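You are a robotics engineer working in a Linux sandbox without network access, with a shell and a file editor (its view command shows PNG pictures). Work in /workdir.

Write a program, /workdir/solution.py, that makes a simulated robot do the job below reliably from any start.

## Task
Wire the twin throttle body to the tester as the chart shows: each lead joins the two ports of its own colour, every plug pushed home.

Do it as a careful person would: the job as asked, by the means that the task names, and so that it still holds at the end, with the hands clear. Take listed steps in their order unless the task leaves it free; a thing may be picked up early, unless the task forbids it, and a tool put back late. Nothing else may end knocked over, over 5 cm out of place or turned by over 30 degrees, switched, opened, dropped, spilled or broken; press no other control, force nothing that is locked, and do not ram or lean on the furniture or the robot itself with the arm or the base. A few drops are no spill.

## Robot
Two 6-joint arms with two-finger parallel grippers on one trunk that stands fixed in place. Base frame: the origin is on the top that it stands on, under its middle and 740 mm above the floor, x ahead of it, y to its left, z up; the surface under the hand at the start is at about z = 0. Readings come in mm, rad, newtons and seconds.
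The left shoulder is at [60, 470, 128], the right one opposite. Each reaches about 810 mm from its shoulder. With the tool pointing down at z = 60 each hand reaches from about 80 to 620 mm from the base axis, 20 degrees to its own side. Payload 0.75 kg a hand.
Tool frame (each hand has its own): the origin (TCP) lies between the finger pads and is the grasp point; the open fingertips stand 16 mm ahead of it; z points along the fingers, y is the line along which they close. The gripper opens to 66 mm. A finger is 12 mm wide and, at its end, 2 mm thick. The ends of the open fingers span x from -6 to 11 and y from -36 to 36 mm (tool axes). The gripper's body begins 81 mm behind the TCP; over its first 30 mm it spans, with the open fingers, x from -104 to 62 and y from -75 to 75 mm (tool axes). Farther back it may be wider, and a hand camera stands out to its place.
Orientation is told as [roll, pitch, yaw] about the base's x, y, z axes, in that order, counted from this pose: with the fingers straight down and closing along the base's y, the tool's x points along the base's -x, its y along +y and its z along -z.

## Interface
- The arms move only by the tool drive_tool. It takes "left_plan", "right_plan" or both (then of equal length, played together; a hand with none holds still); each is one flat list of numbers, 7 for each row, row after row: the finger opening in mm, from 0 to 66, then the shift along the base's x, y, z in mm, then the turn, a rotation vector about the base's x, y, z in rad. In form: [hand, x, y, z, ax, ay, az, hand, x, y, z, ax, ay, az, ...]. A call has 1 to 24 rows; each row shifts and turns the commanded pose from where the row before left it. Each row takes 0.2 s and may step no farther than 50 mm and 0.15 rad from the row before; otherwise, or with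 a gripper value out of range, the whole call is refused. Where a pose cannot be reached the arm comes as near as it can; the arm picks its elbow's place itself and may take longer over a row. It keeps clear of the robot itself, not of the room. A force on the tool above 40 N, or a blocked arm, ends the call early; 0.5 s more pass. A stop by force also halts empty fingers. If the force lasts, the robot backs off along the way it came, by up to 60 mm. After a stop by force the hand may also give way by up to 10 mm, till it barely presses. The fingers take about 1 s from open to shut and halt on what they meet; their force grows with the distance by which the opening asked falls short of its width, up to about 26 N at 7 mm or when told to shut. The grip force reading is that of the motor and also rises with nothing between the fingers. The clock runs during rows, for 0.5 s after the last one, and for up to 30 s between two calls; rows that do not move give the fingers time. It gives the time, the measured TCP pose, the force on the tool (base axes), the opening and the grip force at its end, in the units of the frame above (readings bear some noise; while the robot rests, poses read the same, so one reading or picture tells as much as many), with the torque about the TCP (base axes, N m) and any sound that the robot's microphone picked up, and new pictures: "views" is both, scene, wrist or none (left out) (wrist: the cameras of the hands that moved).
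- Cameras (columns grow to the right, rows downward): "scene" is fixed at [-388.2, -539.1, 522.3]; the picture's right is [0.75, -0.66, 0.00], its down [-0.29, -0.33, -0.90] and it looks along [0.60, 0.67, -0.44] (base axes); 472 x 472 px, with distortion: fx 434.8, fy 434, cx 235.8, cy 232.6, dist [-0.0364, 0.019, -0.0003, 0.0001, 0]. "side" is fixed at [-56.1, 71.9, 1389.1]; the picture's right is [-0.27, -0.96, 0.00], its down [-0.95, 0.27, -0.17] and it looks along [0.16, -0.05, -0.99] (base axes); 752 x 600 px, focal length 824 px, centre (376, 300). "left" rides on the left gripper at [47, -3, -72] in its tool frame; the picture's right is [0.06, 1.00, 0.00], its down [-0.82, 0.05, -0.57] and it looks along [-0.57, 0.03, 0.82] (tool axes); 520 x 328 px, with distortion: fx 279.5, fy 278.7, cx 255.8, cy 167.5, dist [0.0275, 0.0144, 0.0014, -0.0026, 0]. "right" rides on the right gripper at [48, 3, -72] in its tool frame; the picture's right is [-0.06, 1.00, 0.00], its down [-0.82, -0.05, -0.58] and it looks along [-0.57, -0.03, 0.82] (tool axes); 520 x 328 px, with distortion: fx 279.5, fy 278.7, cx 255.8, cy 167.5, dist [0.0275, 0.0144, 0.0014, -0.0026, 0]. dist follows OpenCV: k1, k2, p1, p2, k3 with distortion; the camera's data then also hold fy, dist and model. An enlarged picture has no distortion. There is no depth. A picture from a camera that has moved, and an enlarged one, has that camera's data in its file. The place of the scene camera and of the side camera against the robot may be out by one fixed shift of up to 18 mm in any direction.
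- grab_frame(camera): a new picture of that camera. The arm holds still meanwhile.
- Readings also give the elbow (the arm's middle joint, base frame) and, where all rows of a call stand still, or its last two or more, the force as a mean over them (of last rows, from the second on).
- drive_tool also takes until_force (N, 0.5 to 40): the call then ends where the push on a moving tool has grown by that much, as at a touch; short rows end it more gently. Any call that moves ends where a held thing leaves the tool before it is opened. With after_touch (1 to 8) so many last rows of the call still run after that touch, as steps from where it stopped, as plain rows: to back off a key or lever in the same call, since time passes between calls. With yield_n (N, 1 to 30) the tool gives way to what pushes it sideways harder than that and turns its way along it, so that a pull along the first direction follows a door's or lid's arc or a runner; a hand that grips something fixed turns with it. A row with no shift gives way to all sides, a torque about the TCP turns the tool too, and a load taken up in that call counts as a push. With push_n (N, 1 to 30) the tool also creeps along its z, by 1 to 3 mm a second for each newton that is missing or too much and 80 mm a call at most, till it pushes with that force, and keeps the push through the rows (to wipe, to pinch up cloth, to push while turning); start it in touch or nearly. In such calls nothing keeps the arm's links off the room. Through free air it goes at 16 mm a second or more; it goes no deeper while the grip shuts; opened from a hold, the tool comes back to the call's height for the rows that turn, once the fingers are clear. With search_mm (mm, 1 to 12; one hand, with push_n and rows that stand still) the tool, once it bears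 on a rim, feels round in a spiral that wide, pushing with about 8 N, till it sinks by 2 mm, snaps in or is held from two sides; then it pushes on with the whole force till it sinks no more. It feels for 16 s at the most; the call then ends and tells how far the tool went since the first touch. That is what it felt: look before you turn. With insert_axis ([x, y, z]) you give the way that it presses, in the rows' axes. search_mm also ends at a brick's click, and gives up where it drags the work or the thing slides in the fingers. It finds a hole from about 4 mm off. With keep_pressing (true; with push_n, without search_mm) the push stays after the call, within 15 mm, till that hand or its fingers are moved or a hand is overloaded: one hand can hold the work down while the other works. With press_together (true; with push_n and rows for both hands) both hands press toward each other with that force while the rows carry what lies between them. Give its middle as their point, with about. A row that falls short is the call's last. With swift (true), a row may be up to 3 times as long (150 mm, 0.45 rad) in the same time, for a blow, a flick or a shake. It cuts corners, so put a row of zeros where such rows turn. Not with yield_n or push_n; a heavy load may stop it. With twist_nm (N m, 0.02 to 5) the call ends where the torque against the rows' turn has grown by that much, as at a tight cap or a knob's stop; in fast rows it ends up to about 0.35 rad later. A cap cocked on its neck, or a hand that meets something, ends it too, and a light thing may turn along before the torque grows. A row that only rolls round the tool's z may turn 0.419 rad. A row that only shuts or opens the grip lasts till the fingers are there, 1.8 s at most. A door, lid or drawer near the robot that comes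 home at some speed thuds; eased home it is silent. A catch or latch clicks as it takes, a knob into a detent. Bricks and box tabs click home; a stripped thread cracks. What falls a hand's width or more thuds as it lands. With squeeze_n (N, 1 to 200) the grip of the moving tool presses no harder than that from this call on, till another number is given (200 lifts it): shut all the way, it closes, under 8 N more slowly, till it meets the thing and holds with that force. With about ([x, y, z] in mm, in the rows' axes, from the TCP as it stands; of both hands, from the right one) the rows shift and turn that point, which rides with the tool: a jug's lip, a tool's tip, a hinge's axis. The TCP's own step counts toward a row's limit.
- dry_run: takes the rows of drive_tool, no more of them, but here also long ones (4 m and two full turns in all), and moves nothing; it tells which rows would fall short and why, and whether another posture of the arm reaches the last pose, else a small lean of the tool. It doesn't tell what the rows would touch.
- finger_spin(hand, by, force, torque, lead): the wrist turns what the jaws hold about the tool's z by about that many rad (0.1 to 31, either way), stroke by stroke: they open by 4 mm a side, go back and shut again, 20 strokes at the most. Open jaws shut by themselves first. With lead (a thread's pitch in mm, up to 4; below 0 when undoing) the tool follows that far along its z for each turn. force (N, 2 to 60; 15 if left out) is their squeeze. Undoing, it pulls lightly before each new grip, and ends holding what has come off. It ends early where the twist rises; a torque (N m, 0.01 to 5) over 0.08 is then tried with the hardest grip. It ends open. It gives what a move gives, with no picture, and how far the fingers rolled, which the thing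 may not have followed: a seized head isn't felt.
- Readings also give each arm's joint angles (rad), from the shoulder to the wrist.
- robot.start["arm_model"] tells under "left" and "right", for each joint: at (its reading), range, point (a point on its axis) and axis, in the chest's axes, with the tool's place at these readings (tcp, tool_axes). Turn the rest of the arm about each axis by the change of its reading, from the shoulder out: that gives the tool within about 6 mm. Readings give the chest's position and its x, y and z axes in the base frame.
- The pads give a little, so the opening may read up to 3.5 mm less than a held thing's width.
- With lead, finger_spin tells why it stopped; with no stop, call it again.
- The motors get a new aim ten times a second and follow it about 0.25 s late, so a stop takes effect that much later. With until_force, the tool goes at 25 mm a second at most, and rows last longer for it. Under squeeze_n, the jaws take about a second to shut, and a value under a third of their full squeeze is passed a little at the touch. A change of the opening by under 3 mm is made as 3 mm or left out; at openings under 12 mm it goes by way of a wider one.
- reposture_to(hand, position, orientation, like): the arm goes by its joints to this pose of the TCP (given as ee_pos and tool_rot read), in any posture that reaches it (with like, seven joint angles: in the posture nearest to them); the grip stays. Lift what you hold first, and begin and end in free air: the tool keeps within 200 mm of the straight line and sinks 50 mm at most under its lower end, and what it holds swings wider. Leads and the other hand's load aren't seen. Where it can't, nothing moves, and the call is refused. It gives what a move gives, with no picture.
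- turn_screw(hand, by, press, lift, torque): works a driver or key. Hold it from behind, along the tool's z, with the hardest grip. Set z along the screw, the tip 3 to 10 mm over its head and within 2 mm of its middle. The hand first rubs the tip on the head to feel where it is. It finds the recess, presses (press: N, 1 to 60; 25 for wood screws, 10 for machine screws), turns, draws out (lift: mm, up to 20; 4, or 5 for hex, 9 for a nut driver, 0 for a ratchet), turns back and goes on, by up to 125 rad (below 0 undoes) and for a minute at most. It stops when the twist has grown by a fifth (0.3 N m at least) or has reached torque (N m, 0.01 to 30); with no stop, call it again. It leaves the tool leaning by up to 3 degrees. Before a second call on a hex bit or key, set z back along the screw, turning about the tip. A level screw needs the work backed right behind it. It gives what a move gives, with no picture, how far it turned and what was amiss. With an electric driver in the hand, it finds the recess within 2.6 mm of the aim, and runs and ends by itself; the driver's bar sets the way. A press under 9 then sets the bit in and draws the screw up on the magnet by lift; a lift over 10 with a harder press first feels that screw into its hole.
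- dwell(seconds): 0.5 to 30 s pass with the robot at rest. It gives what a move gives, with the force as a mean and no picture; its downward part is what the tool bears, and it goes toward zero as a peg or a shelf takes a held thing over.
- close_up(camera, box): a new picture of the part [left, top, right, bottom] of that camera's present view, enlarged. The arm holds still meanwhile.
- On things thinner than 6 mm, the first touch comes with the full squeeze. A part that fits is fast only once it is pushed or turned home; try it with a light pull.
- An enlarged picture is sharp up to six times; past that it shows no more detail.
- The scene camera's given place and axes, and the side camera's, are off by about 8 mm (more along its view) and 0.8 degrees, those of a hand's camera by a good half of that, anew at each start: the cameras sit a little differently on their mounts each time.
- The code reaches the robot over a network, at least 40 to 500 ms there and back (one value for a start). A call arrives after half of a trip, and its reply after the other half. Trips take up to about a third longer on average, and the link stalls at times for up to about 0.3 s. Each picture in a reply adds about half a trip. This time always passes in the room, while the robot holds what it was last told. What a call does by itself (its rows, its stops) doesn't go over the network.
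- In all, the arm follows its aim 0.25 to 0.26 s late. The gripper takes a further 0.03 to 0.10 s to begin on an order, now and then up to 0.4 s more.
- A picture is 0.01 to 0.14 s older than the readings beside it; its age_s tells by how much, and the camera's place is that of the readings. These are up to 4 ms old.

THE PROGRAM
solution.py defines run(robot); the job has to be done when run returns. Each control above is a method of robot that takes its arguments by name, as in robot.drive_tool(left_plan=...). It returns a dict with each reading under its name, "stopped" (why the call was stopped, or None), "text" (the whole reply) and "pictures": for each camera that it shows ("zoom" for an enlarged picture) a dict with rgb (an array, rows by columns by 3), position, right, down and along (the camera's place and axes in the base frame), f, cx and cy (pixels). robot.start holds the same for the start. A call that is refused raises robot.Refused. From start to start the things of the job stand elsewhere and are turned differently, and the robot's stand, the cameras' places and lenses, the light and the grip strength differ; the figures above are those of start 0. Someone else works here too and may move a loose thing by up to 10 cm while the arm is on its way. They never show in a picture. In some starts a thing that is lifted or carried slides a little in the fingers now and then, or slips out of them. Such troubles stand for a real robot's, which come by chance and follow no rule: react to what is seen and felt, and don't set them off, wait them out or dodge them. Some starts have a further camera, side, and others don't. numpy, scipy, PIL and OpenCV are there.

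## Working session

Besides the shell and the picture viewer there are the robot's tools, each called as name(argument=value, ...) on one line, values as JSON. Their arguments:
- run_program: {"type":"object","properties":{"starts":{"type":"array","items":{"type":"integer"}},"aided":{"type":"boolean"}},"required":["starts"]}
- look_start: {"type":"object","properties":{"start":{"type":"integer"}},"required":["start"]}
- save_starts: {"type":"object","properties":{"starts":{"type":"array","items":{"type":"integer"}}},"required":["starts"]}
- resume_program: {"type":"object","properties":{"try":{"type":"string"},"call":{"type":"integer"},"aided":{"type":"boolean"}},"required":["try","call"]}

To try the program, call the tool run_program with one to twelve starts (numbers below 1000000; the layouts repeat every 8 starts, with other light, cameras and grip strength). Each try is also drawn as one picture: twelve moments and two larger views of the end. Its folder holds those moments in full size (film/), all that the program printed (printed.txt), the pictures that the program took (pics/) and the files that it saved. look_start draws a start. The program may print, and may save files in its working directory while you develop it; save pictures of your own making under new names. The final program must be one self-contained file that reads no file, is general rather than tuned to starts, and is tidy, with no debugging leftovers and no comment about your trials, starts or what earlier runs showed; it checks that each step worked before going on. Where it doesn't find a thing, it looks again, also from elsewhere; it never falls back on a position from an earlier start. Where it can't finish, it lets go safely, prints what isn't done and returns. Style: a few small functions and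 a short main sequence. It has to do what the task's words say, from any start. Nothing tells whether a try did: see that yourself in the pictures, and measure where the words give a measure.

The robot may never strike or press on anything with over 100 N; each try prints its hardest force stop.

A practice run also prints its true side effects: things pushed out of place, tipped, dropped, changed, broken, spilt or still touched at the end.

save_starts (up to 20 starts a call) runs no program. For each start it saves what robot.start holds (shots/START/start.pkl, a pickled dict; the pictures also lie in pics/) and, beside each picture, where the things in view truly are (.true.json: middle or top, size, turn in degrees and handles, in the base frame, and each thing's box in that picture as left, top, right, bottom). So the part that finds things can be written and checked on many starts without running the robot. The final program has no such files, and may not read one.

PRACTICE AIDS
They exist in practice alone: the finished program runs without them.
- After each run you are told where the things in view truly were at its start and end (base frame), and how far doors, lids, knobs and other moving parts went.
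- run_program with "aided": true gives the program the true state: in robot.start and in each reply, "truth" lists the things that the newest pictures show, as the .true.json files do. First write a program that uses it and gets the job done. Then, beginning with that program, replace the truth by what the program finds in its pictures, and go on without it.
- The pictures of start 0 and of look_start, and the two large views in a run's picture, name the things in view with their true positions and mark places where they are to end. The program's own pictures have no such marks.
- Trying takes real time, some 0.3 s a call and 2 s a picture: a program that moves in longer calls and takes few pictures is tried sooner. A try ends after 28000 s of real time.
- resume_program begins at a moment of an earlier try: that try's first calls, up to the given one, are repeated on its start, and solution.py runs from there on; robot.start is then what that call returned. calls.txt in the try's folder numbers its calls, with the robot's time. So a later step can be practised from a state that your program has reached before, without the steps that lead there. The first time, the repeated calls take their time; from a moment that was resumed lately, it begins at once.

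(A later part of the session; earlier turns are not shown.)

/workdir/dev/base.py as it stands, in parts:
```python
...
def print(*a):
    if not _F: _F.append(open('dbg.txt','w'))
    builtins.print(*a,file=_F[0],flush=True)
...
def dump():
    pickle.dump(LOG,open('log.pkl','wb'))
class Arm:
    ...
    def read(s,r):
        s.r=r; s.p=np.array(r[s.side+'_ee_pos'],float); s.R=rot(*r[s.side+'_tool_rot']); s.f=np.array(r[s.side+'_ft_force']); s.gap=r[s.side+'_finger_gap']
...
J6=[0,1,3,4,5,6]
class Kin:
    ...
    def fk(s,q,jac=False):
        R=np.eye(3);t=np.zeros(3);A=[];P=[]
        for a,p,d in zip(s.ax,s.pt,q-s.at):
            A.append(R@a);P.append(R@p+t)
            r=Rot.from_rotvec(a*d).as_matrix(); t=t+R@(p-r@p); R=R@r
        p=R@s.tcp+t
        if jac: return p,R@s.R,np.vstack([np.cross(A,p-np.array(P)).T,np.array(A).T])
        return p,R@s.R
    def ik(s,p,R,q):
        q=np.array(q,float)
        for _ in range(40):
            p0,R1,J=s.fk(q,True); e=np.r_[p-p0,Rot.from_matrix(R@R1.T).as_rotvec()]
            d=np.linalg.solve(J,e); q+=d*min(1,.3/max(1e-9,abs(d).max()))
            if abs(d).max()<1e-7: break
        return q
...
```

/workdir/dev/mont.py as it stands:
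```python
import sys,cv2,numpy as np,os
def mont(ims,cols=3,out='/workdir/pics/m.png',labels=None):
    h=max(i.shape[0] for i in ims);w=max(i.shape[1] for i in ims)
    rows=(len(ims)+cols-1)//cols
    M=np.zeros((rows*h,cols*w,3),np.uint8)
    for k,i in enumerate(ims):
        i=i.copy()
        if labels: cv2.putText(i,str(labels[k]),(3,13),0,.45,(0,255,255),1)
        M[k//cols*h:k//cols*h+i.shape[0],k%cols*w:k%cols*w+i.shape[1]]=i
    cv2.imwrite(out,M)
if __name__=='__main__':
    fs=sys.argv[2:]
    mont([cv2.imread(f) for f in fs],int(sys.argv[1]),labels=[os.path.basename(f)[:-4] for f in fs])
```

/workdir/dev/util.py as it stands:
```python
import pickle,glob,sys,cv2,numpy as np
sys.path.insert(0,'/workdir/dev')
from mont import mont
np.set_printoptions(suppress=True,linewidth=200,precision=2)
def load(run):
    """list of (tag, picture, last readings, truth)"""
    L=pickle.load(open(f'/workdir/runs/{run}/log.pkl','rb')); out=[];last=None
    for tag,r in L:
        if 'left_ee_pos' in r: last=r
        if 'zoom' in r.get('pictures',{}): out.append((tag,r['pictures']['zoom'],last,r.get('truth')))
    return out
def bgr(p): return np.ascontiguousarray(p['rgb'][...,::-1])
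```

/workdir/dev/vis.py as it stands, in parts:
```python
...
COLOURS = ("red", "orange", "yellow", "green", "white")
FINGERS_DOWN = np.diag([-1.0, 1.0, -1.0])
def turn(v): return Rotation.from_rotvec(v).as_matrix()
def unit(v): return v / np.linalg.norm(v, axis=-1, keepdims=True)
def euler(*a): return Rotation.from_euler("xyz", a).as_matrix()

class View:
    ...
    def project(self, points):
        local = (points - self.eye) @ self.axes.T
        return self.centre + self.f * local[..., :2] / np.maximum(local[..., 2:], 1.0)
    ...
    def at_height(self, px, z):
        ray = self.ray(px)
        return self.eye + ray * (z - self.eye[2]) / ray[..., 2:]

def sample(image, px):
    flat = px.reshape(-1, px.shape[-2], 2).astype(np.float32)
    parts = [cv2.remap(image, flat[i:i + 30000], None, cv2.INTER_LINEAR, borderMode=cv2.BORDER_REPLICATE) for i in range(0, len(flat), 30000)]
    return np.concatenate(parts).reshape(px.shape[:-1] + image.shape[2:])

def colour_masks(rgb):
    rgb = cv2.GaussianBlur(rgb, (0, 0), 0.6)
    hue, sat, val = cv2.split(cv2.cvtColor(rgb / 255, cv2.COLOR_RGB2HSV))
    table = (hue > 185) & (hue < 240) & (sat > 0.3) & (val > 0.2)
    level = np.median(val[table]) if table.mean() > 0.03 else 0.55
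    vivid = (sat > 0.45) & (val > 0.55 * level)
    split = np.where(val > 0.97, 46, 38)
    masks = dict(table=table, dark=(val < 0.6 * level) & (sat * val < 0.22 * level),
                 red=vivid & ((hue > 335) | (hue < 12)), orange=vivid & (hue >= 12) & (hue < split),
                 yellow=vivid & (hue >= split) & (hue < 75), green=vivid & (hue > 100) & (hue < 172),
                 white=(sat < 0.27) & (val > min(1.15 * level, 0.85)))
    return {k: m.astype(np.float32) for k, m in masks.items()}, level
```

View /workdir/pics/m.png

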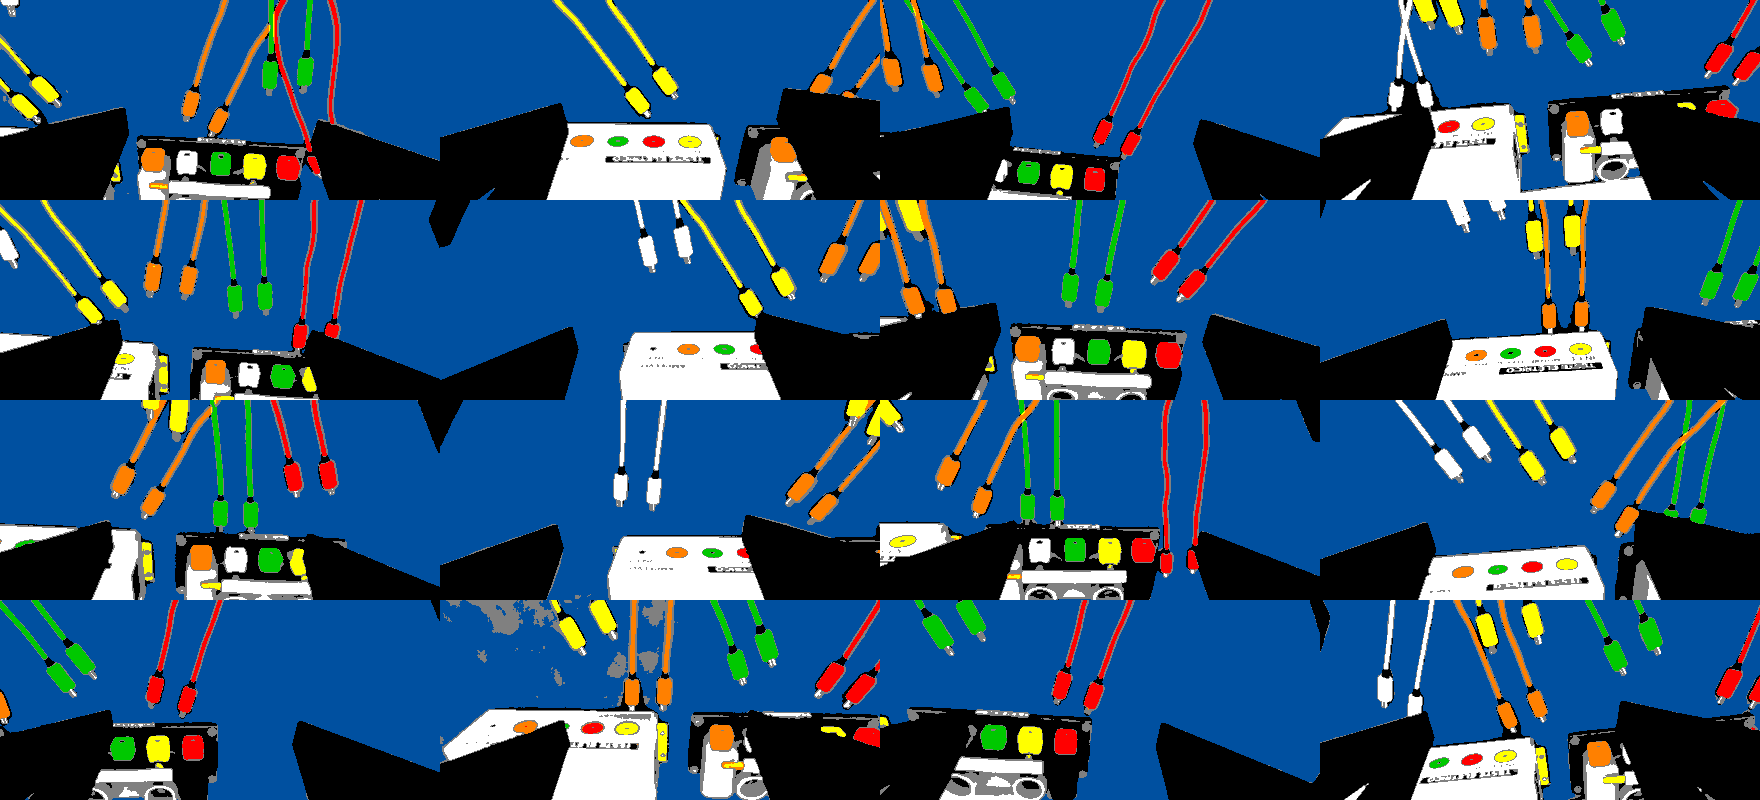

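```bash
cd /workdir/dev; python3 - <<'EOF'
s=open('vis.py').read()
s=s[:s.index('def colour_masks')]
s+='''
def colour_masks(rgb):
    hue, sat, val = cv2.split(cv2.cvtColor(cv2.GaussianBlur(rgb, (0, 0), 0.6) / 255, cv2.COLOR_RGB2HSV))
    bluish = (hue > 180) & (hue < 250)
    table = bluish & (sat > 0.2) & (val > 0.25)
    level, tint = (np.median(val[table]), np.median(sat[table])) if table.mean() > 0.05 else (0.55, 0.45)
    vivid = (sat > 0.42) & (val > 0.55 * level)
    split = np.where(val > 0.97, 46, 38)
    white = (sat < np.where(bluish, 0.55 * tint, 0.3)) & (val > min(1.1 * level, 0.85))
    masks = dict(table=table & ~white, white=white, dark=(val < 0.62 * level) & (sat * val < 0.22 * level),
                 red=vivid & ((hue > 335) | (hue < 12)), orange=vivid & (hue >= 12) & (hue < split),
                 yellow=vivid & (hue >= split) & (hue < 75), green=vivid & (hue > 100) & (hue < 172))
    return {k: m.astype(np.float32) for k, m in masks.items()}, level

def camera_error(views, p, R):
    light = np.sort([v.rgb.max(2) / 255 / colour_masks(v.rgb)[1] for v in views], 0)[-2]
    light = cv2.resize(np.minimum(light, 1), None, fx=4, fy=4, interpolation=cv2.INTER_CUBIC)
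    _, labels, stats, _ = cv2.connectedComponentsWithStats((light < 0.66).astype(np.uint8))
    fingers = sorted(1 + np.argsort(stats[1:, 4])[-2:], key=lambda k: stats[k, 0])
    A, b = np.zeros((3, 3)), np.zeros(3)
    for k, inward in zip(fingers, (1, -1)):
        y, x = np.nonzero(labels == k)
        corner = np.argsort(inward * x - y)[-12:]
        ray = views[0].ray([(x[corner].mean() - 1.5) / 4 + 0.8 * inward, (y[corner].mean() - 1.5) / 4 - 0.8]) @ R
        across = np.eye(3) - np.outer(ray, ray)
        A, b = A + across, b + across @ [6, -33 * inward, 16]
    return np.linalg.solve(A, b) - (views[0].eye - p) @ R

def grid(xs, ys):
    return np.array([(x, y) for x in xs for y in ys], float)

def find_plugs(view, colours=COLOURS, z=8.0):
    masks = colour_masks(view.rgb)[0]
    xs, ys = np.arange(0, 460, 2.0), np.arange(-520, 520, 2.0)
    plane = np.stack(np.broadcast_arrays(xs[:, None], ys, z), -1)
    px = view.project(plane).astype(np.float32)
    top = {k: cv2.remap(m, px, None, cv2.INTER_LINEAR) for k, m in masks.items()}
    yaws = np.radians(np.arange(0, 360, 7.5))
    spin = np.array([euler(0, 0, a)[:, :2] for a in yaws])
    found = []
    for colour in colours:
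        spots = plane[(cv2.blur(top[colour], (9, 9)) > 0.5) & (cv2.blur(top[colour], (25, 25)) < 0.7) & (cv2.blur(top["table"], (31, 31)) > 0.1)]
        if not len(spots):
            continue
        def share(name, offsets):
            points = spots[:, None, None] + (spin @ offsets.T).transpose(0, 2, 1)
            return sample(np.pad(masks[name], 1), view.project(points) + 1).mean(-1)
        body = share(colour, grid(range(-12, 13, 6), (-5.5, 0, 5.5)))
        around = share(colour, np.r_[grid((-12, -4, 4, 12), (-11.5, 11.5)), grid((-22, 22), (-6, 6))])
        boot = share("dark", grid((-20, -23), (-1, 1)))
        cord = share(colour, grid((-31, -35, -39), (-0.7, 0.7)))
        beside = share("dark", grid((-21, -25), (-9, 9)))
        score = 0.55 * body - 0.4 * around + 0.3 * boot + 0.15 * cord - 0.1 * beside
        while score.max() > 0.6:
            i, j = np.unravel_index(score.argmax(), score.shape)
            found.append((colour, spots[i], yaws[j], score[i, j]))
            score[np.linalg.norm(spots - spots[i], axis=1) < 14] = 0
    return found

def line(a, b, n, kind=0):
    a, b = np.array(a, float), np.array(b, float)
    return np.c_[a + np.outer((np.arange(n) + 0.5) / n, b - a), np.tile([*unit(b - a), kind], (n, 1))]

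def arc(x, r, angles, kind=0):
    s, c, o = np.sin(angles), np.cos(angles), np.ones(len(angles))
    return np.c_[x * o, r * s, r * c, 0 * o, c, -s, kind * o]

G = dict(r1=6.2, r2=10.2, r3=14.2, L=31., ch=2., boot=42., rb0=4.6, rb1=2.8, cf=1., disc=12.5, hole=4., cube=11., deep=20., cc=2., pitch_t=41., pitch_c=42.)
def plug_outline(eye):
    up = np.arctan2(eye[1], eye[2])
    rim = np.arccos(8 / np.hypot(eye[1], eye[2]))
    top = up + np.linspace(-1.1, 1.1, 12)
    parts = [arc(-G[k], 8, top, 1) for k in ("r1", "r2", "r3")]
    for a in (up - rim, up + rim):
        s, c = np.sin(a), np.cos(a)
        parts += [line([-2, 8 * s, 8 * c], [-28, 8 * s, 8 * c], 20),
                  line([-G['L']-2, (G['rb0']-.33) * s, (G['rb0']-.33) * c], [-G['boot'], G['rb1'] * s, G['rb1'] * c], 6)]
    slope = lambda x: (x - eye[0]) / np.hypot(eye[1], eye[2])
    parts.append(arc(0, 8 - G['cf'], top[abs(top - up) > 0.5] if slope(0) < 0.1 else top) if slope(0) < 1 else arc(-G['cf'], 8, top))
    parts.append(arc(-G['boot'], G['rb1'], top[1::2]))
    if slope(-G['L']) > 0:
        parts.append(arc(-G['L'], G['rb0'], top[1::2]))
    return np.vstack(parts)

ROUND = np.linspace(0, 2 * np.pi, 48, endpoint=False)
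def disc_outline(eye):
    return np.vstack([arc(0, G['disc'], ROUND), arc(0, G['hole'], ROUND[::2], 2)])

def cube_outline(eye):
    h, c, d = G['cube'], G['cc'], G['deep'] / 2
    corners = np.array([np.array([sx, sy, sz]) * ([d, h, h] - c * (1 - e)) + [d, 0, 0] for sx in (-1, 1) for sy in (-1, 1) for sz in (-1, 1) for e in np.eye(3)])
    along = unit(-eye)
    across = unit(np.cross(along, [0, 0, 1]))
    flat = (corners - eye) @ np.array([across, np.cross(along, across), along]).T
    hull = corners[cv2.convexHull((flat[:, :2] / flat[:, 2:]).astype(np.float32), returnPoints=False)[:, 0]]
    edges = [line(a, b, int(np.linalg.norm(b - a) / 1.5)) for a, b in zip(hull, np.roll(hull, 1, 0)) if np.linalg.norm(b - a) > 5]
    return np.vstack(edges + [arc(0, G['hole'], ROUND[::2], 2)])

def fit_outline(view, outline, p, R, slack=(10, 0.1), reaches=(3, 2, 1.2, 0.8, 0.6, 0.6), dbg=None):
    smooth = cv2.GaussianBlur(view.rgb, (0, 0), 0.8)
    p0, R0 = p, R
    stiff = 1 / np.r_[np.ones(3) * slack[0], np.ones(3) * slack[1], 0.3]
    for reach in reaches:
        shape = outline((view.eye - p) @ R)
        arms, kind = shape[:, :3] @ R.T, shape[:, 6]
        px = view.project(p + arms)
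        normal = unit(view.project(p + arms + 0.1 * shape[:, 3:6] @ R.T) - px)[:, ::-1] * [1, -1]
        scale = view.f / ((p - view.eye) @ view.axes[2])
        span = max(reach * scale, 2.0)
        steps = np.arange(-int(2 * span) - 1, int(2 * span) + 2) / 2
        probe = lambda d: sample(smooth, px[:, None] + (steps + d)[:, None] * normal[:, None])
        jump = probe(0.8) - probe(-0.8)
        half = max(0.45 * scale, 1.5)
        groove = np.minimum(probe(half).max(-1), probe(-half).max(-1)) - probe(0).max(-1)
        outward = np.sign(((view.project(p + arms + 0.1 * np.cross(R[:, 0], shape[:, 3:6] @ R.T)) - px) * normal).sum(1))
        edge = np.choose(kind.astype(int)[:, None], [np.linalg.norm(jump, axis=-1), groove, jump.mean(-1) * outward[:, None]])
        best = 1 + (edge * np.exp(-0.5 * (steps / span) ** 2))[:, 1:-1].argmax(1)
        a, b, c = (edge[np.arange(len(px)), best + k] for k in (-1, 0, 1))
        offset = steps[best] + 0.5 * np.clip(0.5 * (c - a) / np.maximum(2 * b - a - c, 1e-3), -1.5, 1.5)
        seen = (b > 6) & (px > 2).all(1) & (px < np.array(view.rgb.shape[1::-1]) - 3).all(1)
        moves = [np.tile(e, (len(px), 1)) for e in np.eye(3)] + [np.cross(e, arms) for e in R.T]
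        J = np.array([((view.project(p + arms + 1e-3 * m) - px) * normal).sum(1) / 1e-3 for m in moves] + [(kind == 2) * outward * scale]).T
        drift = np.r_[p - p0, Rotation.from_matrix(R0.T @ R).as_rotvec(), 0]
        noise, x = max(0.25 * span, 0.5), np.zeros(7)
        for k in range(6):
            w = seen * np.minimum(b / 20, 1) / (1 + ((offset - J @ x) / (noise if k else 3 * noise)) ** 2) ** 2 / (2 * noise) ** 2
            H = J.T @ (w[:, None] * J) + np.diag(stiff ** 2)
            x = np.linalg.solve(H, J.T @ (w * offset) - stiff ** 2 * drift)
        p, R = p + x[:3], R @ turn(x[3:6])
    good = seen & (abs(offset - J @ x) < max(0.25 * scale, 1.0))
    if dbg is not None: dbg.update(px=px + normal * (J @ x)[:, None], hit=px + normal * offset[:, None], good=good, res=(offset - J @ x) / scale, shape=shape, normal=normal, cov=np.linalg.inv(H), grow=x[6])
    return p, R, good.mean()
'''
open('vis.py','w').write(s)
EOF
cat >> util.py <<'EOF'
def draw(view,dbgs,k=2,crop=True,pad=15):
    im=cv2.resize(view.rgb[...,::-1].astype(np.uint8),None,fx=k,fy=k,interpolation=cv2.INTER_CUBIC)
    for d in dbgs:
        for p,g in zip(d['px'],d['good']): cv2.circle(im,tuple(int(v) for v in (p*k+(k-1)/2)*16),16,(255,0,0) if g else (255,0,255),-1,cv2.LINE_AA,4)
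    if crop:
        P=np.vstack([d['px'] for d in dbgs]);a=np.maximum((P.min(0)-pad)*k,0).astype(int);b=((P.max(0)+pad)*k).astype(int)
        im=im[a[1]:b[1],a[0]:b[0]]
    return im
EOF
cat > t2.py <<'EOF'
from util import *
from vis import *
import json,time
ims=[];ALL=[]
for s in range(8):
    D=load(f'006_start{s}')
    T=[t['centre'] for d in D for t in d[3] if t['name']=='test plug']; T=np.unique(np.array(T),axis=0)
    for side in('left','right'):
        F=[d for d in D if d[0].startswith(side)]
        pose=lambda r:(np.array(r[side+'_ee_pos']),euler(*r[side+'_tool_rot'])@FINGERS_DOWN)
        e=camera_error([View(d[1]) for d in F if d[0]==side],*pose(F[0][2]))
        for i,d in enumerate(F):
            v=View(d[1],pose(d[2])[1]@e); ALL.append((s,side,d[0],v,T))
            if i not in (2,7): continue
            t=time.time();f=find_plugs(v)
            print(s,side,i,'%.1f'%(time.time()-t),*['%s%.2f%s'%(c[0],sc,(p-T[np.linalg.norm(T-p,axis=1).argmin()])[:2].astype(int)) for c,p,y,sc in f])
pickle.dump(ALL,open('views6.pkl','wb'))
EOF
python3 t2.py
```

```text
0 left 2 0.2 r0.77[30 22] r0.76[ 26 -16] r0.71[ 46 -12] o1.00[  0 -23] o1.00[22 17] o0.68[105 -36] o0.66[123 -50] y0.95[20 23] y0.93[20 24] g1.00[21 18] g1.00[21 17] w0.64[ 126 -126] w0.63[ 68 -66] w0.62[130 -97] w0.61[ 62 -20] w0.61[ 124 -110] w0.61[ 62 -34]
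0 left 7 0.1 r0.93[23 12] r0.88[22 12] r0.74[ 72 -30] r0.65[33 22] r0.65[100 -28] r0.63[ 48 -28] o0.74[12 11] g1.00[11 10] g1.00[11 11]
0 right 2 0.2 o0.80[17 -6] y0.99[ 4 -7] y0.98[  2 -10] w0.76[104  53] w0.75[116 104] w0.71[ 40 -96] w0.64[112  65] w0.62[80 43]
0 right 7 0.1 y1.00[10 -6] w0.63[56 60] w0.63[ 52 -22]
1 left 2 0.1 r0.99[ 42 -21] r0.97[58 23] r0.61[70 15] o1.00[ 19 -30] o0.99[ 38 -23] y0.96[13  1] g1.00[49 22] g1.00[47 22] w0.69[74 40]
1 left 7 0.0 r0.97[26  1] r0.63[40 -3]
1 right 2 0.2 r0.97[-30 -16] r0.96[-18  22] r0.67[34  2] r0.66[ 28 -25] o0.92[-19 -11] o0.90[-22 -11] y0.72[-21  -9] y0.64[-15 -22] y0.61[105  17] g1.00[-25 -10] g0.90[-23 -12] w0.99[-18  -8] w0.94[-18  -8] w0.76[165 -20] w0.72[14  6] w0.70[12 22] w0.66[ -8 -18] w0.64[14 48] w0.63[ 182 -182] w0.63[81 -9] w0.62[ 20 -96] w0.62[ 18 -76] w0.60[  28 -108]
1 right 7 0.2 o1.00[-9 -9] o1.00[-6 -9] y0.67[-9 -7] g0.88[-7 -8] w0.99[-10  -8] w0.68[162 128] w0.67[20 22] w0.66[97 -3] w0.62[126 116] w0.61[148 122]
2 left 2 0.2 r0.99[34  8] r0.81[32  9] o1.00[27  4] o0.99[28  3] o0.63[135 -14] y0.98[25  4] y0.97[27  6] y0.67[133 102] g1.00[29  7] g0.99[31  6] w0.98[25  8] w0.82[25 11] w0.67[83 54] w0.61[ 77 -94]
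2 left 7 0.1 r0.94[22  2] r0.72[36  5] r0.69[22  1] y0.77[10  3] g1.00[13  1] g1.00[11  4]
2 right 2 0.2 o0.98[ -3 -26] o0.95[ 14 -13] y1.00[13 30] y0.99[13 30] w1.00[ 17 -16] w0.99[ 7 28] w0.62[131   7] w0.60[67 26]
2 right 7 0.1 y0.72[173 -19] w0.98[ 1 19] w0.89[ 7 20] w0.64[129   7] w0.60[ 65 -78]
3 left 2 0.3 r1.00[-1 10] r0.98[-2 12] r0.68[94 -2] r0.65[112  14] r0.61[98 12] o0.97[ 3 14] o0.94[ 1 12] o0.68[ 83 -47] o0.67[101 -61] y0.78[ 4 10] y0.71[ 3 10] g1.00[ 1 11] g1.00[ 1 11] w0.68[ 43 -88] w0.63[173  11] w0.61[ 37 -58] w0.60[ 41 -74] w0.60[ 37 -42]
3 left 7 0.1 r1.00[1 4] r1.00[2 4] r0.76[146   2] r0.63[178  -6] r0.62[120  -2]
3 right 2 0.3 o1.00[15  8] o0.96[17  8] y0.95[17  8] y0.90[14  8] g0.96[13 13] g0.95[13 11] w0.76[81 40] w0.71[117  56] w0.67[57 32] w0.67[221 -45] w0.62[205 -11] w0.61[89 52] w0.60[49 -8] w0.60[ 55 -14]
3 right 7 0.1 y0.76[5 2] y0.69[6 4]
4 left 2 0.2 r1.00[  8 -18] r0.98[  7 -16] o1.00[  7 -18] o1.00[  9 -19] y0.68[123 -35] y0.65[107 -33] g1.00[  7 -17] g0.99[  7 -18] w0.70[15 17] w0.62[ 63 -59] w0.62[86 55] w0.60[209 -65]
4 left 7 0.1 r1.00[  4 -12] r0.93[  3 -14] g0.99[  7 -15] g0.86[  7 -16]
4 right 2 0.2 o1.00[ -1 -13] o0.96[27 23] y0.80[13 -9] y0.70[29 23] y0.62[19 33] g0.91[ 35 -11] w1.00[14 19] w0.99[15 19] w0.65[ 96 -23] w0.62[94  9] w0.61[103 -58]
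4 right 7 0.1 y0.65[143  -3] y0.64[161  -3] y0.61[119  -3] w1.00[ 7 11] w0.64[ 88 -21] w0.64[16  9] w0.61[90 29]
5 left 2 0.2 r0.95[-11 -23] r0.83[-19  15] r0.65[-47 -69] r0.62[  3 -21] o0.98[ -1 -25] o0.98[ -1 -27] y0.61[ -1 -31] g1.00[-3 16] g0.99[ -1 -26] w0.64[ 61 -95] w0.62[ 83 -65] w0.62[146   3] w0.60[144  17]
5 left 7 0.1 r0.92[ -3 -12] r0.87[ -1 -11] r0.75[ 17 -53] r0.62[ 43 -51]
5 right 2 0.3 o0.99[ 31 -11] o0.99[31 -9] y1.00[ 33 -11] y1.00[ 9 25] g0.81[ 26 -11] w1.00[10 26] w1.00[ 34 -12] w0.75[145 -45] w0.74[113 -57] w0.65[ 81 -71]
5 right 7 0.2 o0.73[  5 -13] y1.00[11 -7] y0.62[ 10 -11] w1.00[20 -6] w0.78[18 -6] w0.61[ 95 -83]
6 left 2 0.1 r1.00[  6 -11] r1.00[  4 -10] o0.88[ 21 -19] o0.80[ 29 -21] o0.64[31 17] g1.00[ 10 -15] g0.96[ 13 -15] w0.62[173  99] w0.61[184 -79] w0.60[188 -65]
6 left 7 0.0
6 right 2 0.5 r0.95[-18 -16] r0.87[-2 24] r0.66[78 80] r0.64[68 58] o1.00[-19  19] o0.98[-17  17] y0.99[ -4 -16] y0.72[47 13] y0.70[-22  22] y0.61[77 11] g1.00[10 -9] g0.99[-8 25] w0.70[ 84 -42] w0.67[ 21 -11] w0.63[ 21 -13] w0.62[ 134 -206] w0.62[13  7]
6 right 7 0.2 o0.97[-5  9] o0.64[7 7] y1.00[-10  12] y0.85[-8 14] g0.91[ 9 19] w0.73[199  29] w0.66[185  23] w0.65[ 43 -11] w0.61[ 92 -38] w0.61[ 61 -11] w0.61[171  21]
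7 left 2 0.1 r1.00[-11  -8] r1.00[-10  -8] o0.85[-16 -12] g0.93[-14  -8] g0.63[-13  -6] w0.61[35  1]
7 left 7 0.0 r1.00[-2 -4]
7 right 2 0.2 r0.98[ 5 18] r0.94[ 4 20] o1.00[25 13] o0.99[22 12] y0.90[24  7] y0.82[21  6] y0.70[110  14] y0.66[144  16] g1.00[11  8] g1.00[14 10] w0.99[  8 -22] w0.96[32 10] w0.72[77 35] w0.66[110  24] w0.64[210  64] w0.64[ 212 -178] w0.63[75 -9]
7 right 7 0.1 o0.96[11 13] w0.71[72  0] w0.61[174  46]
```

```bash
cd /workdir/dev; cat > t3.py <<'EOF'
from util import *
from vis import *
import vis
E=dict(left=np.array([-2.2,-3.2,-1.6]),right=np.array([-10.5,-4.3,5.2]))
def V(d,side):
    r=d[2]; R=euler(*r[side+'_tool_rot'])@FINGERS_DOWN; return View(d[1],R@E[side])
items=[]
for run,side,tags in (('004_start0','left',('fin','pre')),('005_start0','right',('side',)),('002_start0','left',('zoom',))):
    for d in load(run)[:(3 if '002' in run else 99)]:
        if d[0] in tags:
            v=V(d,side)
            for c,p,y,sc in find_plugs(v):
                if sc>.8 and v.f>400: R=euler(0,0,y); items.append([v,p+15*R[:,0],R])
for s,side,tag,v,T in pickle.load(open('views6.pkl','rb')):
    if tag.endswith('fin') and v.eye[2]<220:
        for c,p,y,sc in find_plugs(v)[:1]:
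            if sc>.95: R=euler(0,0,y); items.append([v,p+15*R[:,0],R])
def calib(items,outline,keys,n=6):
  for it in range(n):
    A=[];b=[];ims=[];Q=[]
    for I in items:
        d={};p,R,q=fit_outline(I[0],outline,I[1],I[2],dbg=d); I[1:3]=p,R; Q.append(q)
        ims.append(draw(I[0],[d]))
        if q<.6: continue
        e=(I[0].eye-p)@R; s0=outline(e)
        if len(s0)!=len(d['res']): continue
        sc=I[0].f/((p-I[0].eye)@I[0].axes[2]);cols=[]
        for k in keys:
            G[k]+=1e-4; s1=outline(e); G[k]-=1e-4
            cols.append(((I[0].project(p+s1[:,:3]@R.T)-I[0].project(p+s0[:,:3]@R.T))*d['normal']).sum(1)/1e-4/sc)
        ar=s0[:,:3]@R.T
        Jp=np.array([((I[0].project(p+ar+1e-4*m)-I[0].project(p+ar))*d['normal']).sum(1) for m in list(np.eye(3))+[np.cross(e,ar) for e in R.T[(0 if outline is cube_outline else 1):]]]).T[d['good']]
        Pm=np.eye(len(Jp))-Jp@np.linalg.pinv(Jp)
        A.append(Pm@np.array(cols).T[d['good']]);b.append(Pm@d['res'][d['good']])
    x=np.linalg.lstsq(np.vstack(A+[.1*np.eye(len(keys))]),np.r_[np.concatenate(b),np.zeros(len(keys))],rcond=None)[0]
    for k,dx in zip(keys,x): G[k]+=dx
    print({k:round(float(G[k]),2) for k in keys},np.concatenate(b).std().round(3))
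  print(np.array(Q))
  return ims
if __name__=='__main__':
    ims=calib(items,plug_outline,['r1','r2','r3','L','boot','rb0','rb1','cf'])
    mont(ims[:15],5)
EOF
python3 t3.py
```

```text
{'r1': 6.32, 'r2': 10.29, 'r3': 14.26, 'L': 30.74, 'boot': 42.01, 'rb0': 4.71, 'rb1': 2.86, 'cf': 0.83} 0.092
{'r1': 6.22, 'r2': 10.18, 'r3': 14.16, 'L': 30.55, 'boot': 41.83, 'rb0': 4.71, 'rb1': 2.86, 'cf': 0.61} 0.076
{'r1': 6.18, 'r2': 10.15, 'r3': 14.13, 'L': 30.52, 'boot': 41.79, 'rb0': 4.71, 'rb1': 2.86, 'cf': 0.54} 0.071
{'r1': 6.16, 'r2': 10.13, 'r3': 14.1, 'L': 30.49, 'boot': 41.74, 'rb0': 4.71, 'rb1': 2.87, 'cf': 0.52} 0.071
{'r1': 6.13, 'r2': 10.1, 'r3': 14.07, 'L': 30.45, 'boot': 41.68, 'rb0': 4.72, 'rb1': 2.87, 'cf': 0.5} 0.068
{'r1': 6.08, 'r2': 10.05, 'r3': 14.01, 'L': 30.4, 'boot': 41.61, 'rb0': 4.72, 'rb1': 2.87, 'cf': 0.45} 0.068
[0.96 0.74 0.94 0.95 0.4  0.56 0.59 0.94 0.97 0.96 0.54 0.92 0.92 0.93 0.97 0.93 0.92 0.93]
```

View /workdir/pics/m.png

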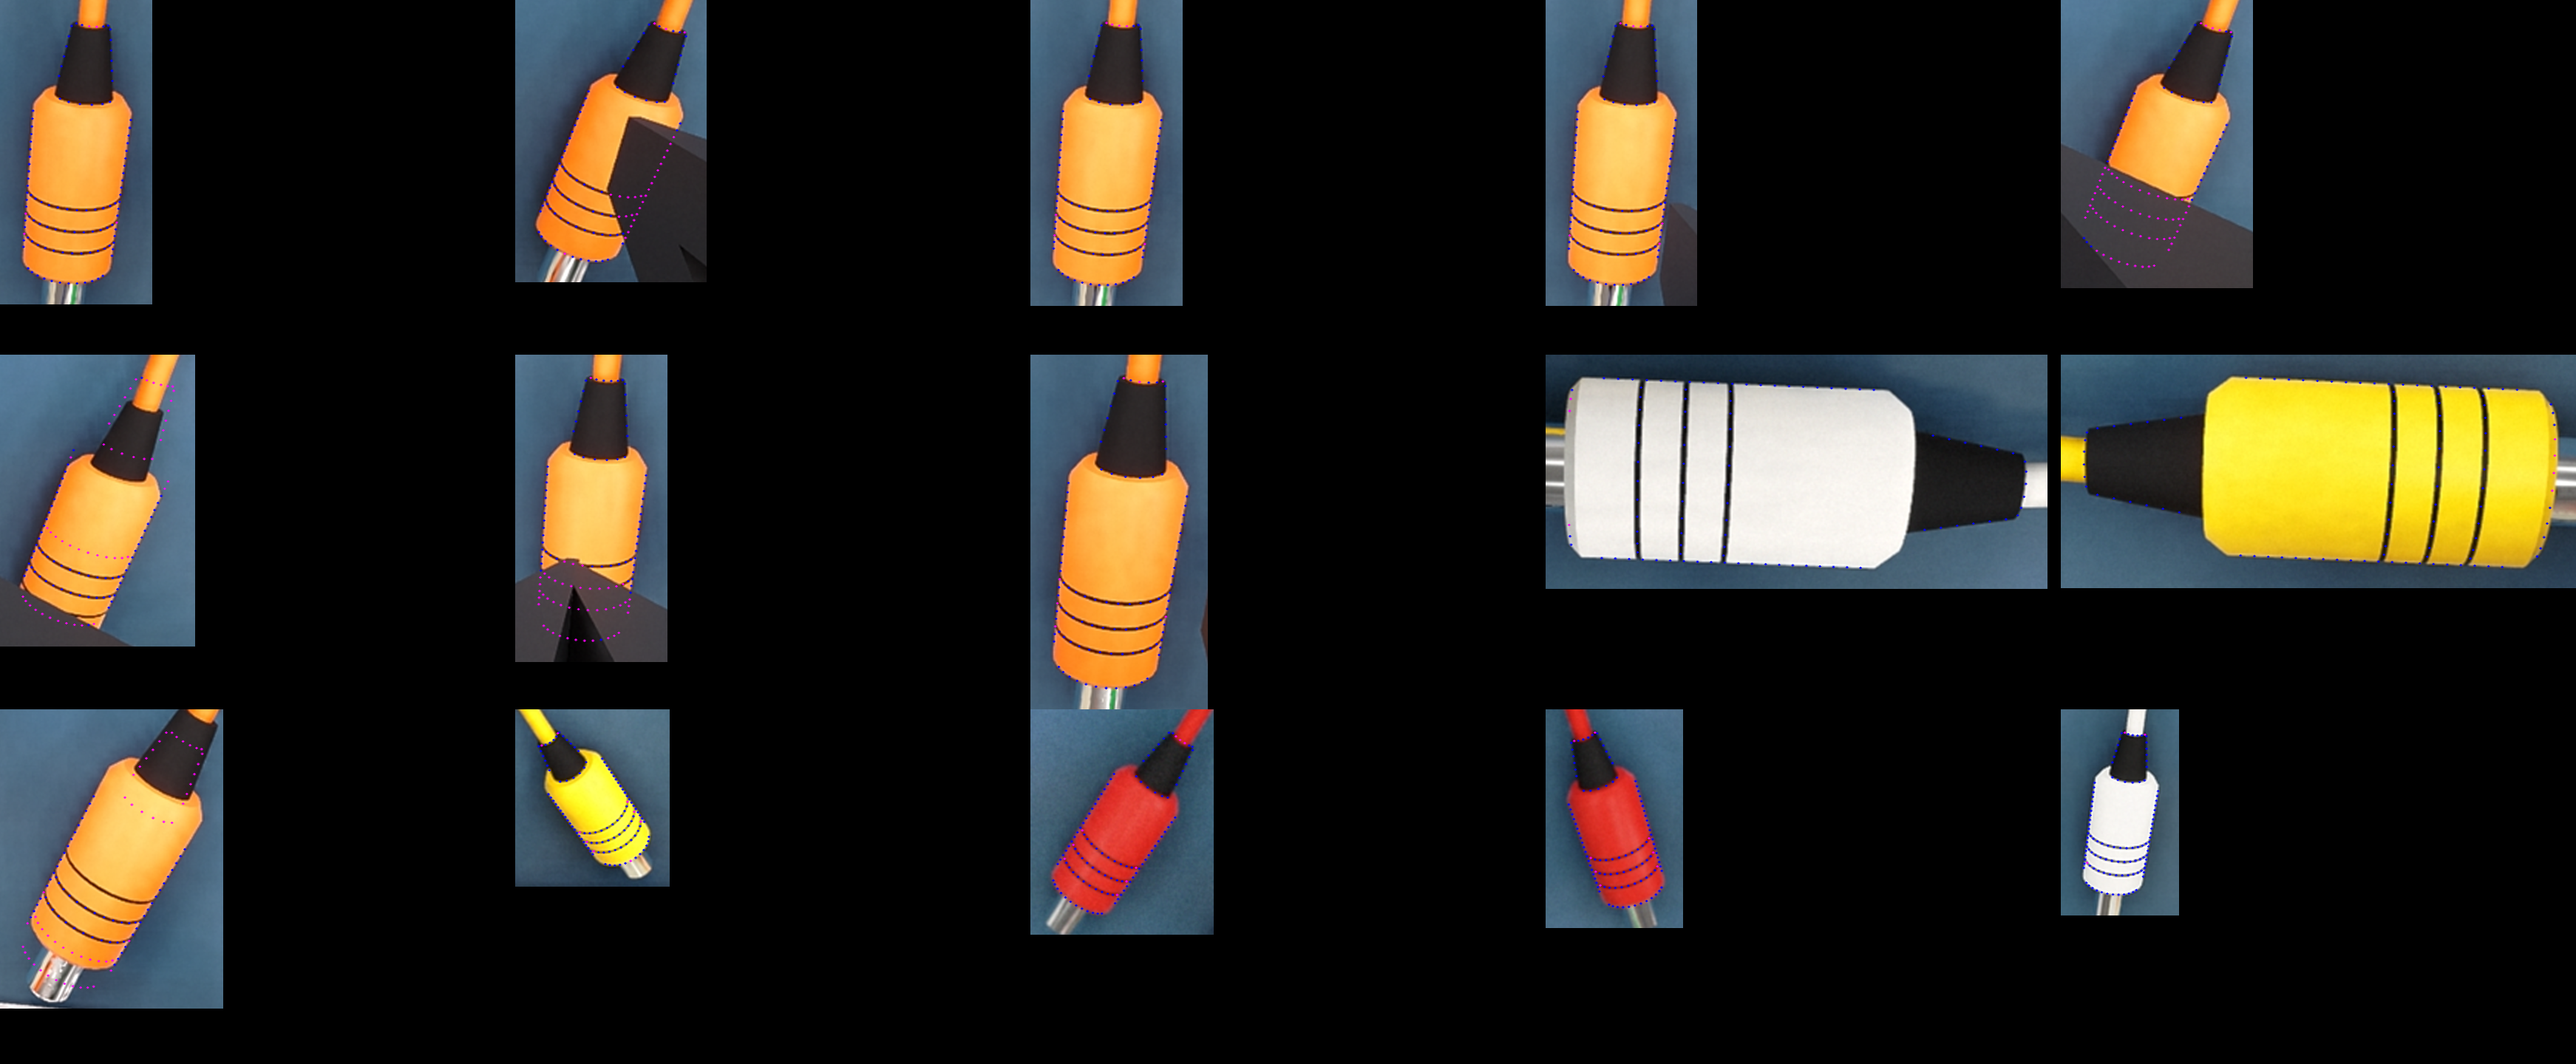

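```bash
cd /workdir/dev; python3 - <<'EOF'
s=open('vis.py').read()
a=s.index("    slope = lambda x");b=s.index("    return np.vstack(parts)")
s=s[:a]+'''    chamfer_seen = eye[0] + np.hypot(eye[1], eye[2]) * np.cos(top - up) > 7
    parts += [arc(0, 7, top[chamfer_seen]), arc(-1, 8, top[~chamfer_seen]), arc(-G['boot'], G['rb1'], top[1::2])]
    if eye[0] < -35:
        parts.append(arc(-G['L'], G['rb0'], top[1::2]))
'''+s[b:]
open('vis.py','w').write(s)
EOF
sed -i "s/,'cf'\]/]/" t3.py; python3 t3.py | tail -3
cat > t4.py <<'EOF'
from util import *
from vis import *
import base
from base import Kin,J6
from scipy.optimize import least_squares
import json
for s in range(8):
    D=load(f'006_start{s}'); st=pickle.load(open(f'../shots/{s}/start.pkl','rb'))
    import itertools
    for f in ('side','scene'):
      for ss in (s,s+8):
        T0=[t['centre'] for t in json.load(open(f'../shots/{ss}/pics/000_{f}.true.json'))['things'] if t['name']=='test plug']
        if len(T0)==10: break
      if len(T0)==10: break
    T=dict(zip(('red','yellow','green','white','orange'),np.array(T0).reshape(5,2,3)))
    for side in('left','right'):
        K=Kin(st,side)
        F=[d for d in D if d[0]==side]
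        pose=lambda r:(np.array(r[side+'_ee_pos']),euler(*r[side+'_tool_rot'])@FINGERS_DOWN)
        e=camera_error([View(d[1]) for d in F],*pose(F[0][2]))
        O=[]
        for d in F:
            p,R=pose(d[2]);v=View(d[1],R@e); f=[x for x in find_plugs(v) if x[3]>.88]; q=K.ik(p,R,np.array(d[2][side+'_joint angles'])[J6])
            for c in COLOURS:
                g=sorted([x for x in f if x[0]==c],key=lambda x:-x[1][1])
                if len(g)==2:
                    for x,t in zip(g,T[c]):
                        Rp=euler(0,0,x[2]);pp,Rp,ql=fit_outline(v,plug_outline,x[1]+15.5*Rp[:,0],Rp,slack=(4,.05))
                        O.append((q,(v.eye-p)@R,unit(pp-15.5*Rp[:,0]-v.eye)@R,t))
        def res(x,pri=1):
            out=[]
            for q,eye,ray,t in O:
                p,R=K.fk(q+x[:6]); E=p+R@eye; r=R@turn(x[6:9])@ray; out.append(np.cross(t-E,r))
            return np.r_[np.ravel(out),x[:6]/.04,x[6:9]/.007]
        x=least_squares(res,np.zeros(9)).x
        r=np.linalg.norm(res(x)[:-9].reshape(-1,3),axis=1); r0=np.linalg.norm(res(0*x)[:-9].reshape(-1,3),axis=1)
        sg=1 if side=='left' else -1
        q=K.ik(np.array([280,150*sg,60]),FINGERS_DOWN,q); p,R=K.fk(q+x[:6])
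        print(s,side,len(O),'rms %.1f -> %.1f max %.1f'%(np.sqrt((r0**2).mean()),np.sqrt((r**2).mean()),r.max()),np.degrees(x[:6]).round(1),(p-[280,150*sg,60]).round(0),np.degrees(Rotation.from_matrix(R@FINGERS_DOWN.T).as_rotvec()).round(1))
EOF
python3 t4.py
```

```text
{'r1': 6.44, 'r2': 10.39, 'r3': 14.35, 'L': 30.71, 'boot': 41.89, 'rb0': 4.72, 'rb1': 2.88} 0.066
{'r1': 6.43, 'r2': 10.39, 'r3': 14.34, 'L': 30.7, 'boot': 41.86, 'rb0': 4.72, 'rb1': 2.88} 0.067
[0.98 0.75 0.98 0.99 0.39 0.57 0.57 0.97 0.96 0.97 0.57 0.93 0.92 0.93 0.99 0.93 0.93 0.93]
0 left 20 rms 25.6 -> 1.1 max 1.7 [ 0.1 -1.2  1.   2.6 -1.7  0.1] [-6. -6.  4.] [-2.9  0.8  1.4]
0 right 6 rms 10.5 -> 1.1 max 2.2 [ 0.8 -0.9  1.9 -0.  -1.4 -3.6] [-7. -1. -2.] [ 0.4 -0.3  4.3]
1 left 8 rms 48.3 -> 1.4 max 2.2 [-0.9 -2.1  2.3  7.  -2.4  1.5] [-13.  -6.   5.] [-5.2  3.7  5.9]
1 right 16 rms 24.8 -> 1.3 max 2.4 [ 2.1 -0.1  0.4 -3.6 -1.8  2.8] [-0.  6. -1.] [-0.4 -3.4  1.1]
2 left 22 rms 25.6 -> 1.0 max 3.1 [-0.9 -0.8  0.5  4.  -0.4  0.4] [-5. -3.  4.] [-2.5  2.5  3.3]
2 right 12 rms 28.3 -> 1.3 max 2.8 [-1.5  0.1 -0.1  1.5  3.2 -2.5] [ -2. -12.   0.] [-1.8  3.   0.2]
3 left 12 rms 9.5 -> 0.6 max 0.9 [ 0.3 -0.5  0.9 -0.2 -1.4 -0.5] [-1. -1. -1.] [-0.7 -0.7 -1. ]
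3 right 12 rms 13.7 -> 1.7 max 3.7 [-0.2 -0.3  0.4  1.6  0.8  1.4] [-6. -2.  0.] [ 0.   1.7 -2.3]
4 left 18 rms 17.9 -> 0.9 max 1.7 [-1.   0.1  0.1  0.9  1.7 -0.3] [-1.  8. -1.] [1.1 1.8 1.2]
4 right 8 rms 25.8 -> 0.5 max 0.7 [-1.2  0.5 -1.   2.1  3.6 -2.7] [-3. -7.  2.] [-1.4  3.4  0.5]
5 left 12 rms 22.9 -> 0.5 max 1.0 [-0.6 -0.   0.3 -0.8  2.2 -1.3] [ 0. 12. -1.] [ 2.4  0.8 -1.1]
5 right 16 rms 31.3 -> 0.9 max 2.7 [-1.  -1.6  1.5  5.  -1.2  0.6] [-9.  2.  4.] [ 3.5  2.8 -4. ]
6 left 10 rms 15.5 -> 0.4 max 0.7 [-0.3  0.2 -0.  -0.3  1.6 -3.1] [-1.  6. -2.] [ 1.6  0.9 -2.9]
6 right 10 rms 23.6 -> 0.6 max 0.8 [ 0.2  1.2 -0.5 -2.8  2.1 -2.7] [ 3. -9. -5.] [-3.6 -0.4  4.2]
7 left 6 rms 14.8 -> 0.2 max 0.3 [ 0.6  0.8 -0.5 -2.   0.5  1.4] [ 2.  1. -3.] [ 1.7 -1.  -0.2]
7 right 14 rms 21.9 -> 0.5 max 0.8 [-1.   0.4 -0.3  2.8  1.4  3.6] [-3. -2. -1.] [ 0.1  2.9 -6. ]
```

```bash
cd /workdir/dev; sed -i "s/^G = dict.*/G = dict(r1=6.43, r2=10.39, r3=14.35, L=30.7, boot=41.86, rb0=4.72, rb1=2.88, disc=12.5, hole=4., cube=11., deep=20., cc=2.)/" vis.py; cat >> vis.py <<'EOF'

PANELS = dict(throttle=dict(order=("red", "yellow", "green", "white", "orange"), pitch=42., height=55., outline=cube_outline, inset=10),
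              tester=dict(order=("yellow", "red", "green", "orange", "white"), pitch=41., height=55., outline=disc_outline, inset=0))
def blobs(view, mask, z):
    out = []
    for contour in cv2.findContours(mask.astype(np.uint8), cv2.RETR_EXTERNAL, cv2.CHAIN_APPROX_SIMPLE)[0]:
        m = cv2.moments(contour)
        if m["m00"] > 25:
            p = view.at_height([m["m10"] / m["m00"], m["m01"] / m["m00"]], z)
            depth = (p - view.eye) @ view.axes[2]
            if depth > 0 and 200 < p[0] < 500 and 80 < m["m00"] * (depth / view.f) ** 2 < 1600:
                out.append(p)
    return out

def find_ports(view, panel):
    masks = colour_masks(view.rgb)[0]
    spots = [(i, p) for i, c in enumerate(panel["order"]) if c != "white" for p in blobs(view, masks[c], panel["height"])]
    best = []
    for i, a in spots:
        for j, b in spots:
            step = (b - a) / max(j - i, 1)
            if j > i + 1 and abs(np.linalg.norm(step) / panel["pitch"] - 1) < 0.3 and step[1] < -abs(step[0]):
                row = [(k, p) for k, p in spots if np.linalg.norm(a + (k - i) * step - p) < 5]
                if len(row) > max(len(best), 2):
                    best, R, size = row, euler(0, 0, np.arctan2(step[0], -step[1])), np.linalg.norm(step) / panel["pitch"]
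    out = []
    for k, p in best:
        d = {}
        p, R1, q = fit_outline(view, panel["outline"], view.eye + (p - view.eye) / size - panel["inset"] * R[:, 0], R, dbg=d)
        out.append((k, p, R1, q, d))
    return out
EOF
cat > t5.py <<'EOF'
from t3 import *
items=dict(throttle=[],tester=[])
Vs=[V(d,'left' if d[0]=='thr' else 'right') for d in load('005_start0') if d[0] in('thr','tes')]+[v for s,side,tag,v,T in pickle.load(open('views6.pkl','rb')) if tag.endswith('row') and s<4]
for v in Vs:
    for n,P in PANELS.items():
        for k,p,R,q,d in find_ports(v,P): items[n].append([v,p,R])
ims=calib(items['throttle'],cube_outline,['deep','cc','hole'],8)[:12]
ims+=calib(items['tester'],disc_outline,['hole'],2)[:6]
mont(ims,6)
EOF
python3 t5.py
```

```text
Traceback (most recent call last):
  File "/workdir/dev/t5.py", line 7, in <module>
    ims=calib(items['throttle'],cube_outline,['deep','cc','hole'],8)[:12]
        ~~~~~^^^^^^^^^^^^^^^^^^^^^^^^^^^^^^^^^^^^^^^^^^^^^^^^^^^^^^^
  File "/workdir/dev/t3.py", line 30, in calib
    cols.append(((I[0].project(p+s1[:,:3]@R.T)-I[0].project(p+s0[:,:3]@R.T))*d['normal']).sum(1)/1e-4/sc)
                  ~~~~~~~~~~~~~~~~~~~~~~~~~~~~^~~~~~~~~~~~~~~~~~~~~~~~~~~~~
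ValueError: operands could not be broadcast together with shapes (88,2) (92,2) 
```

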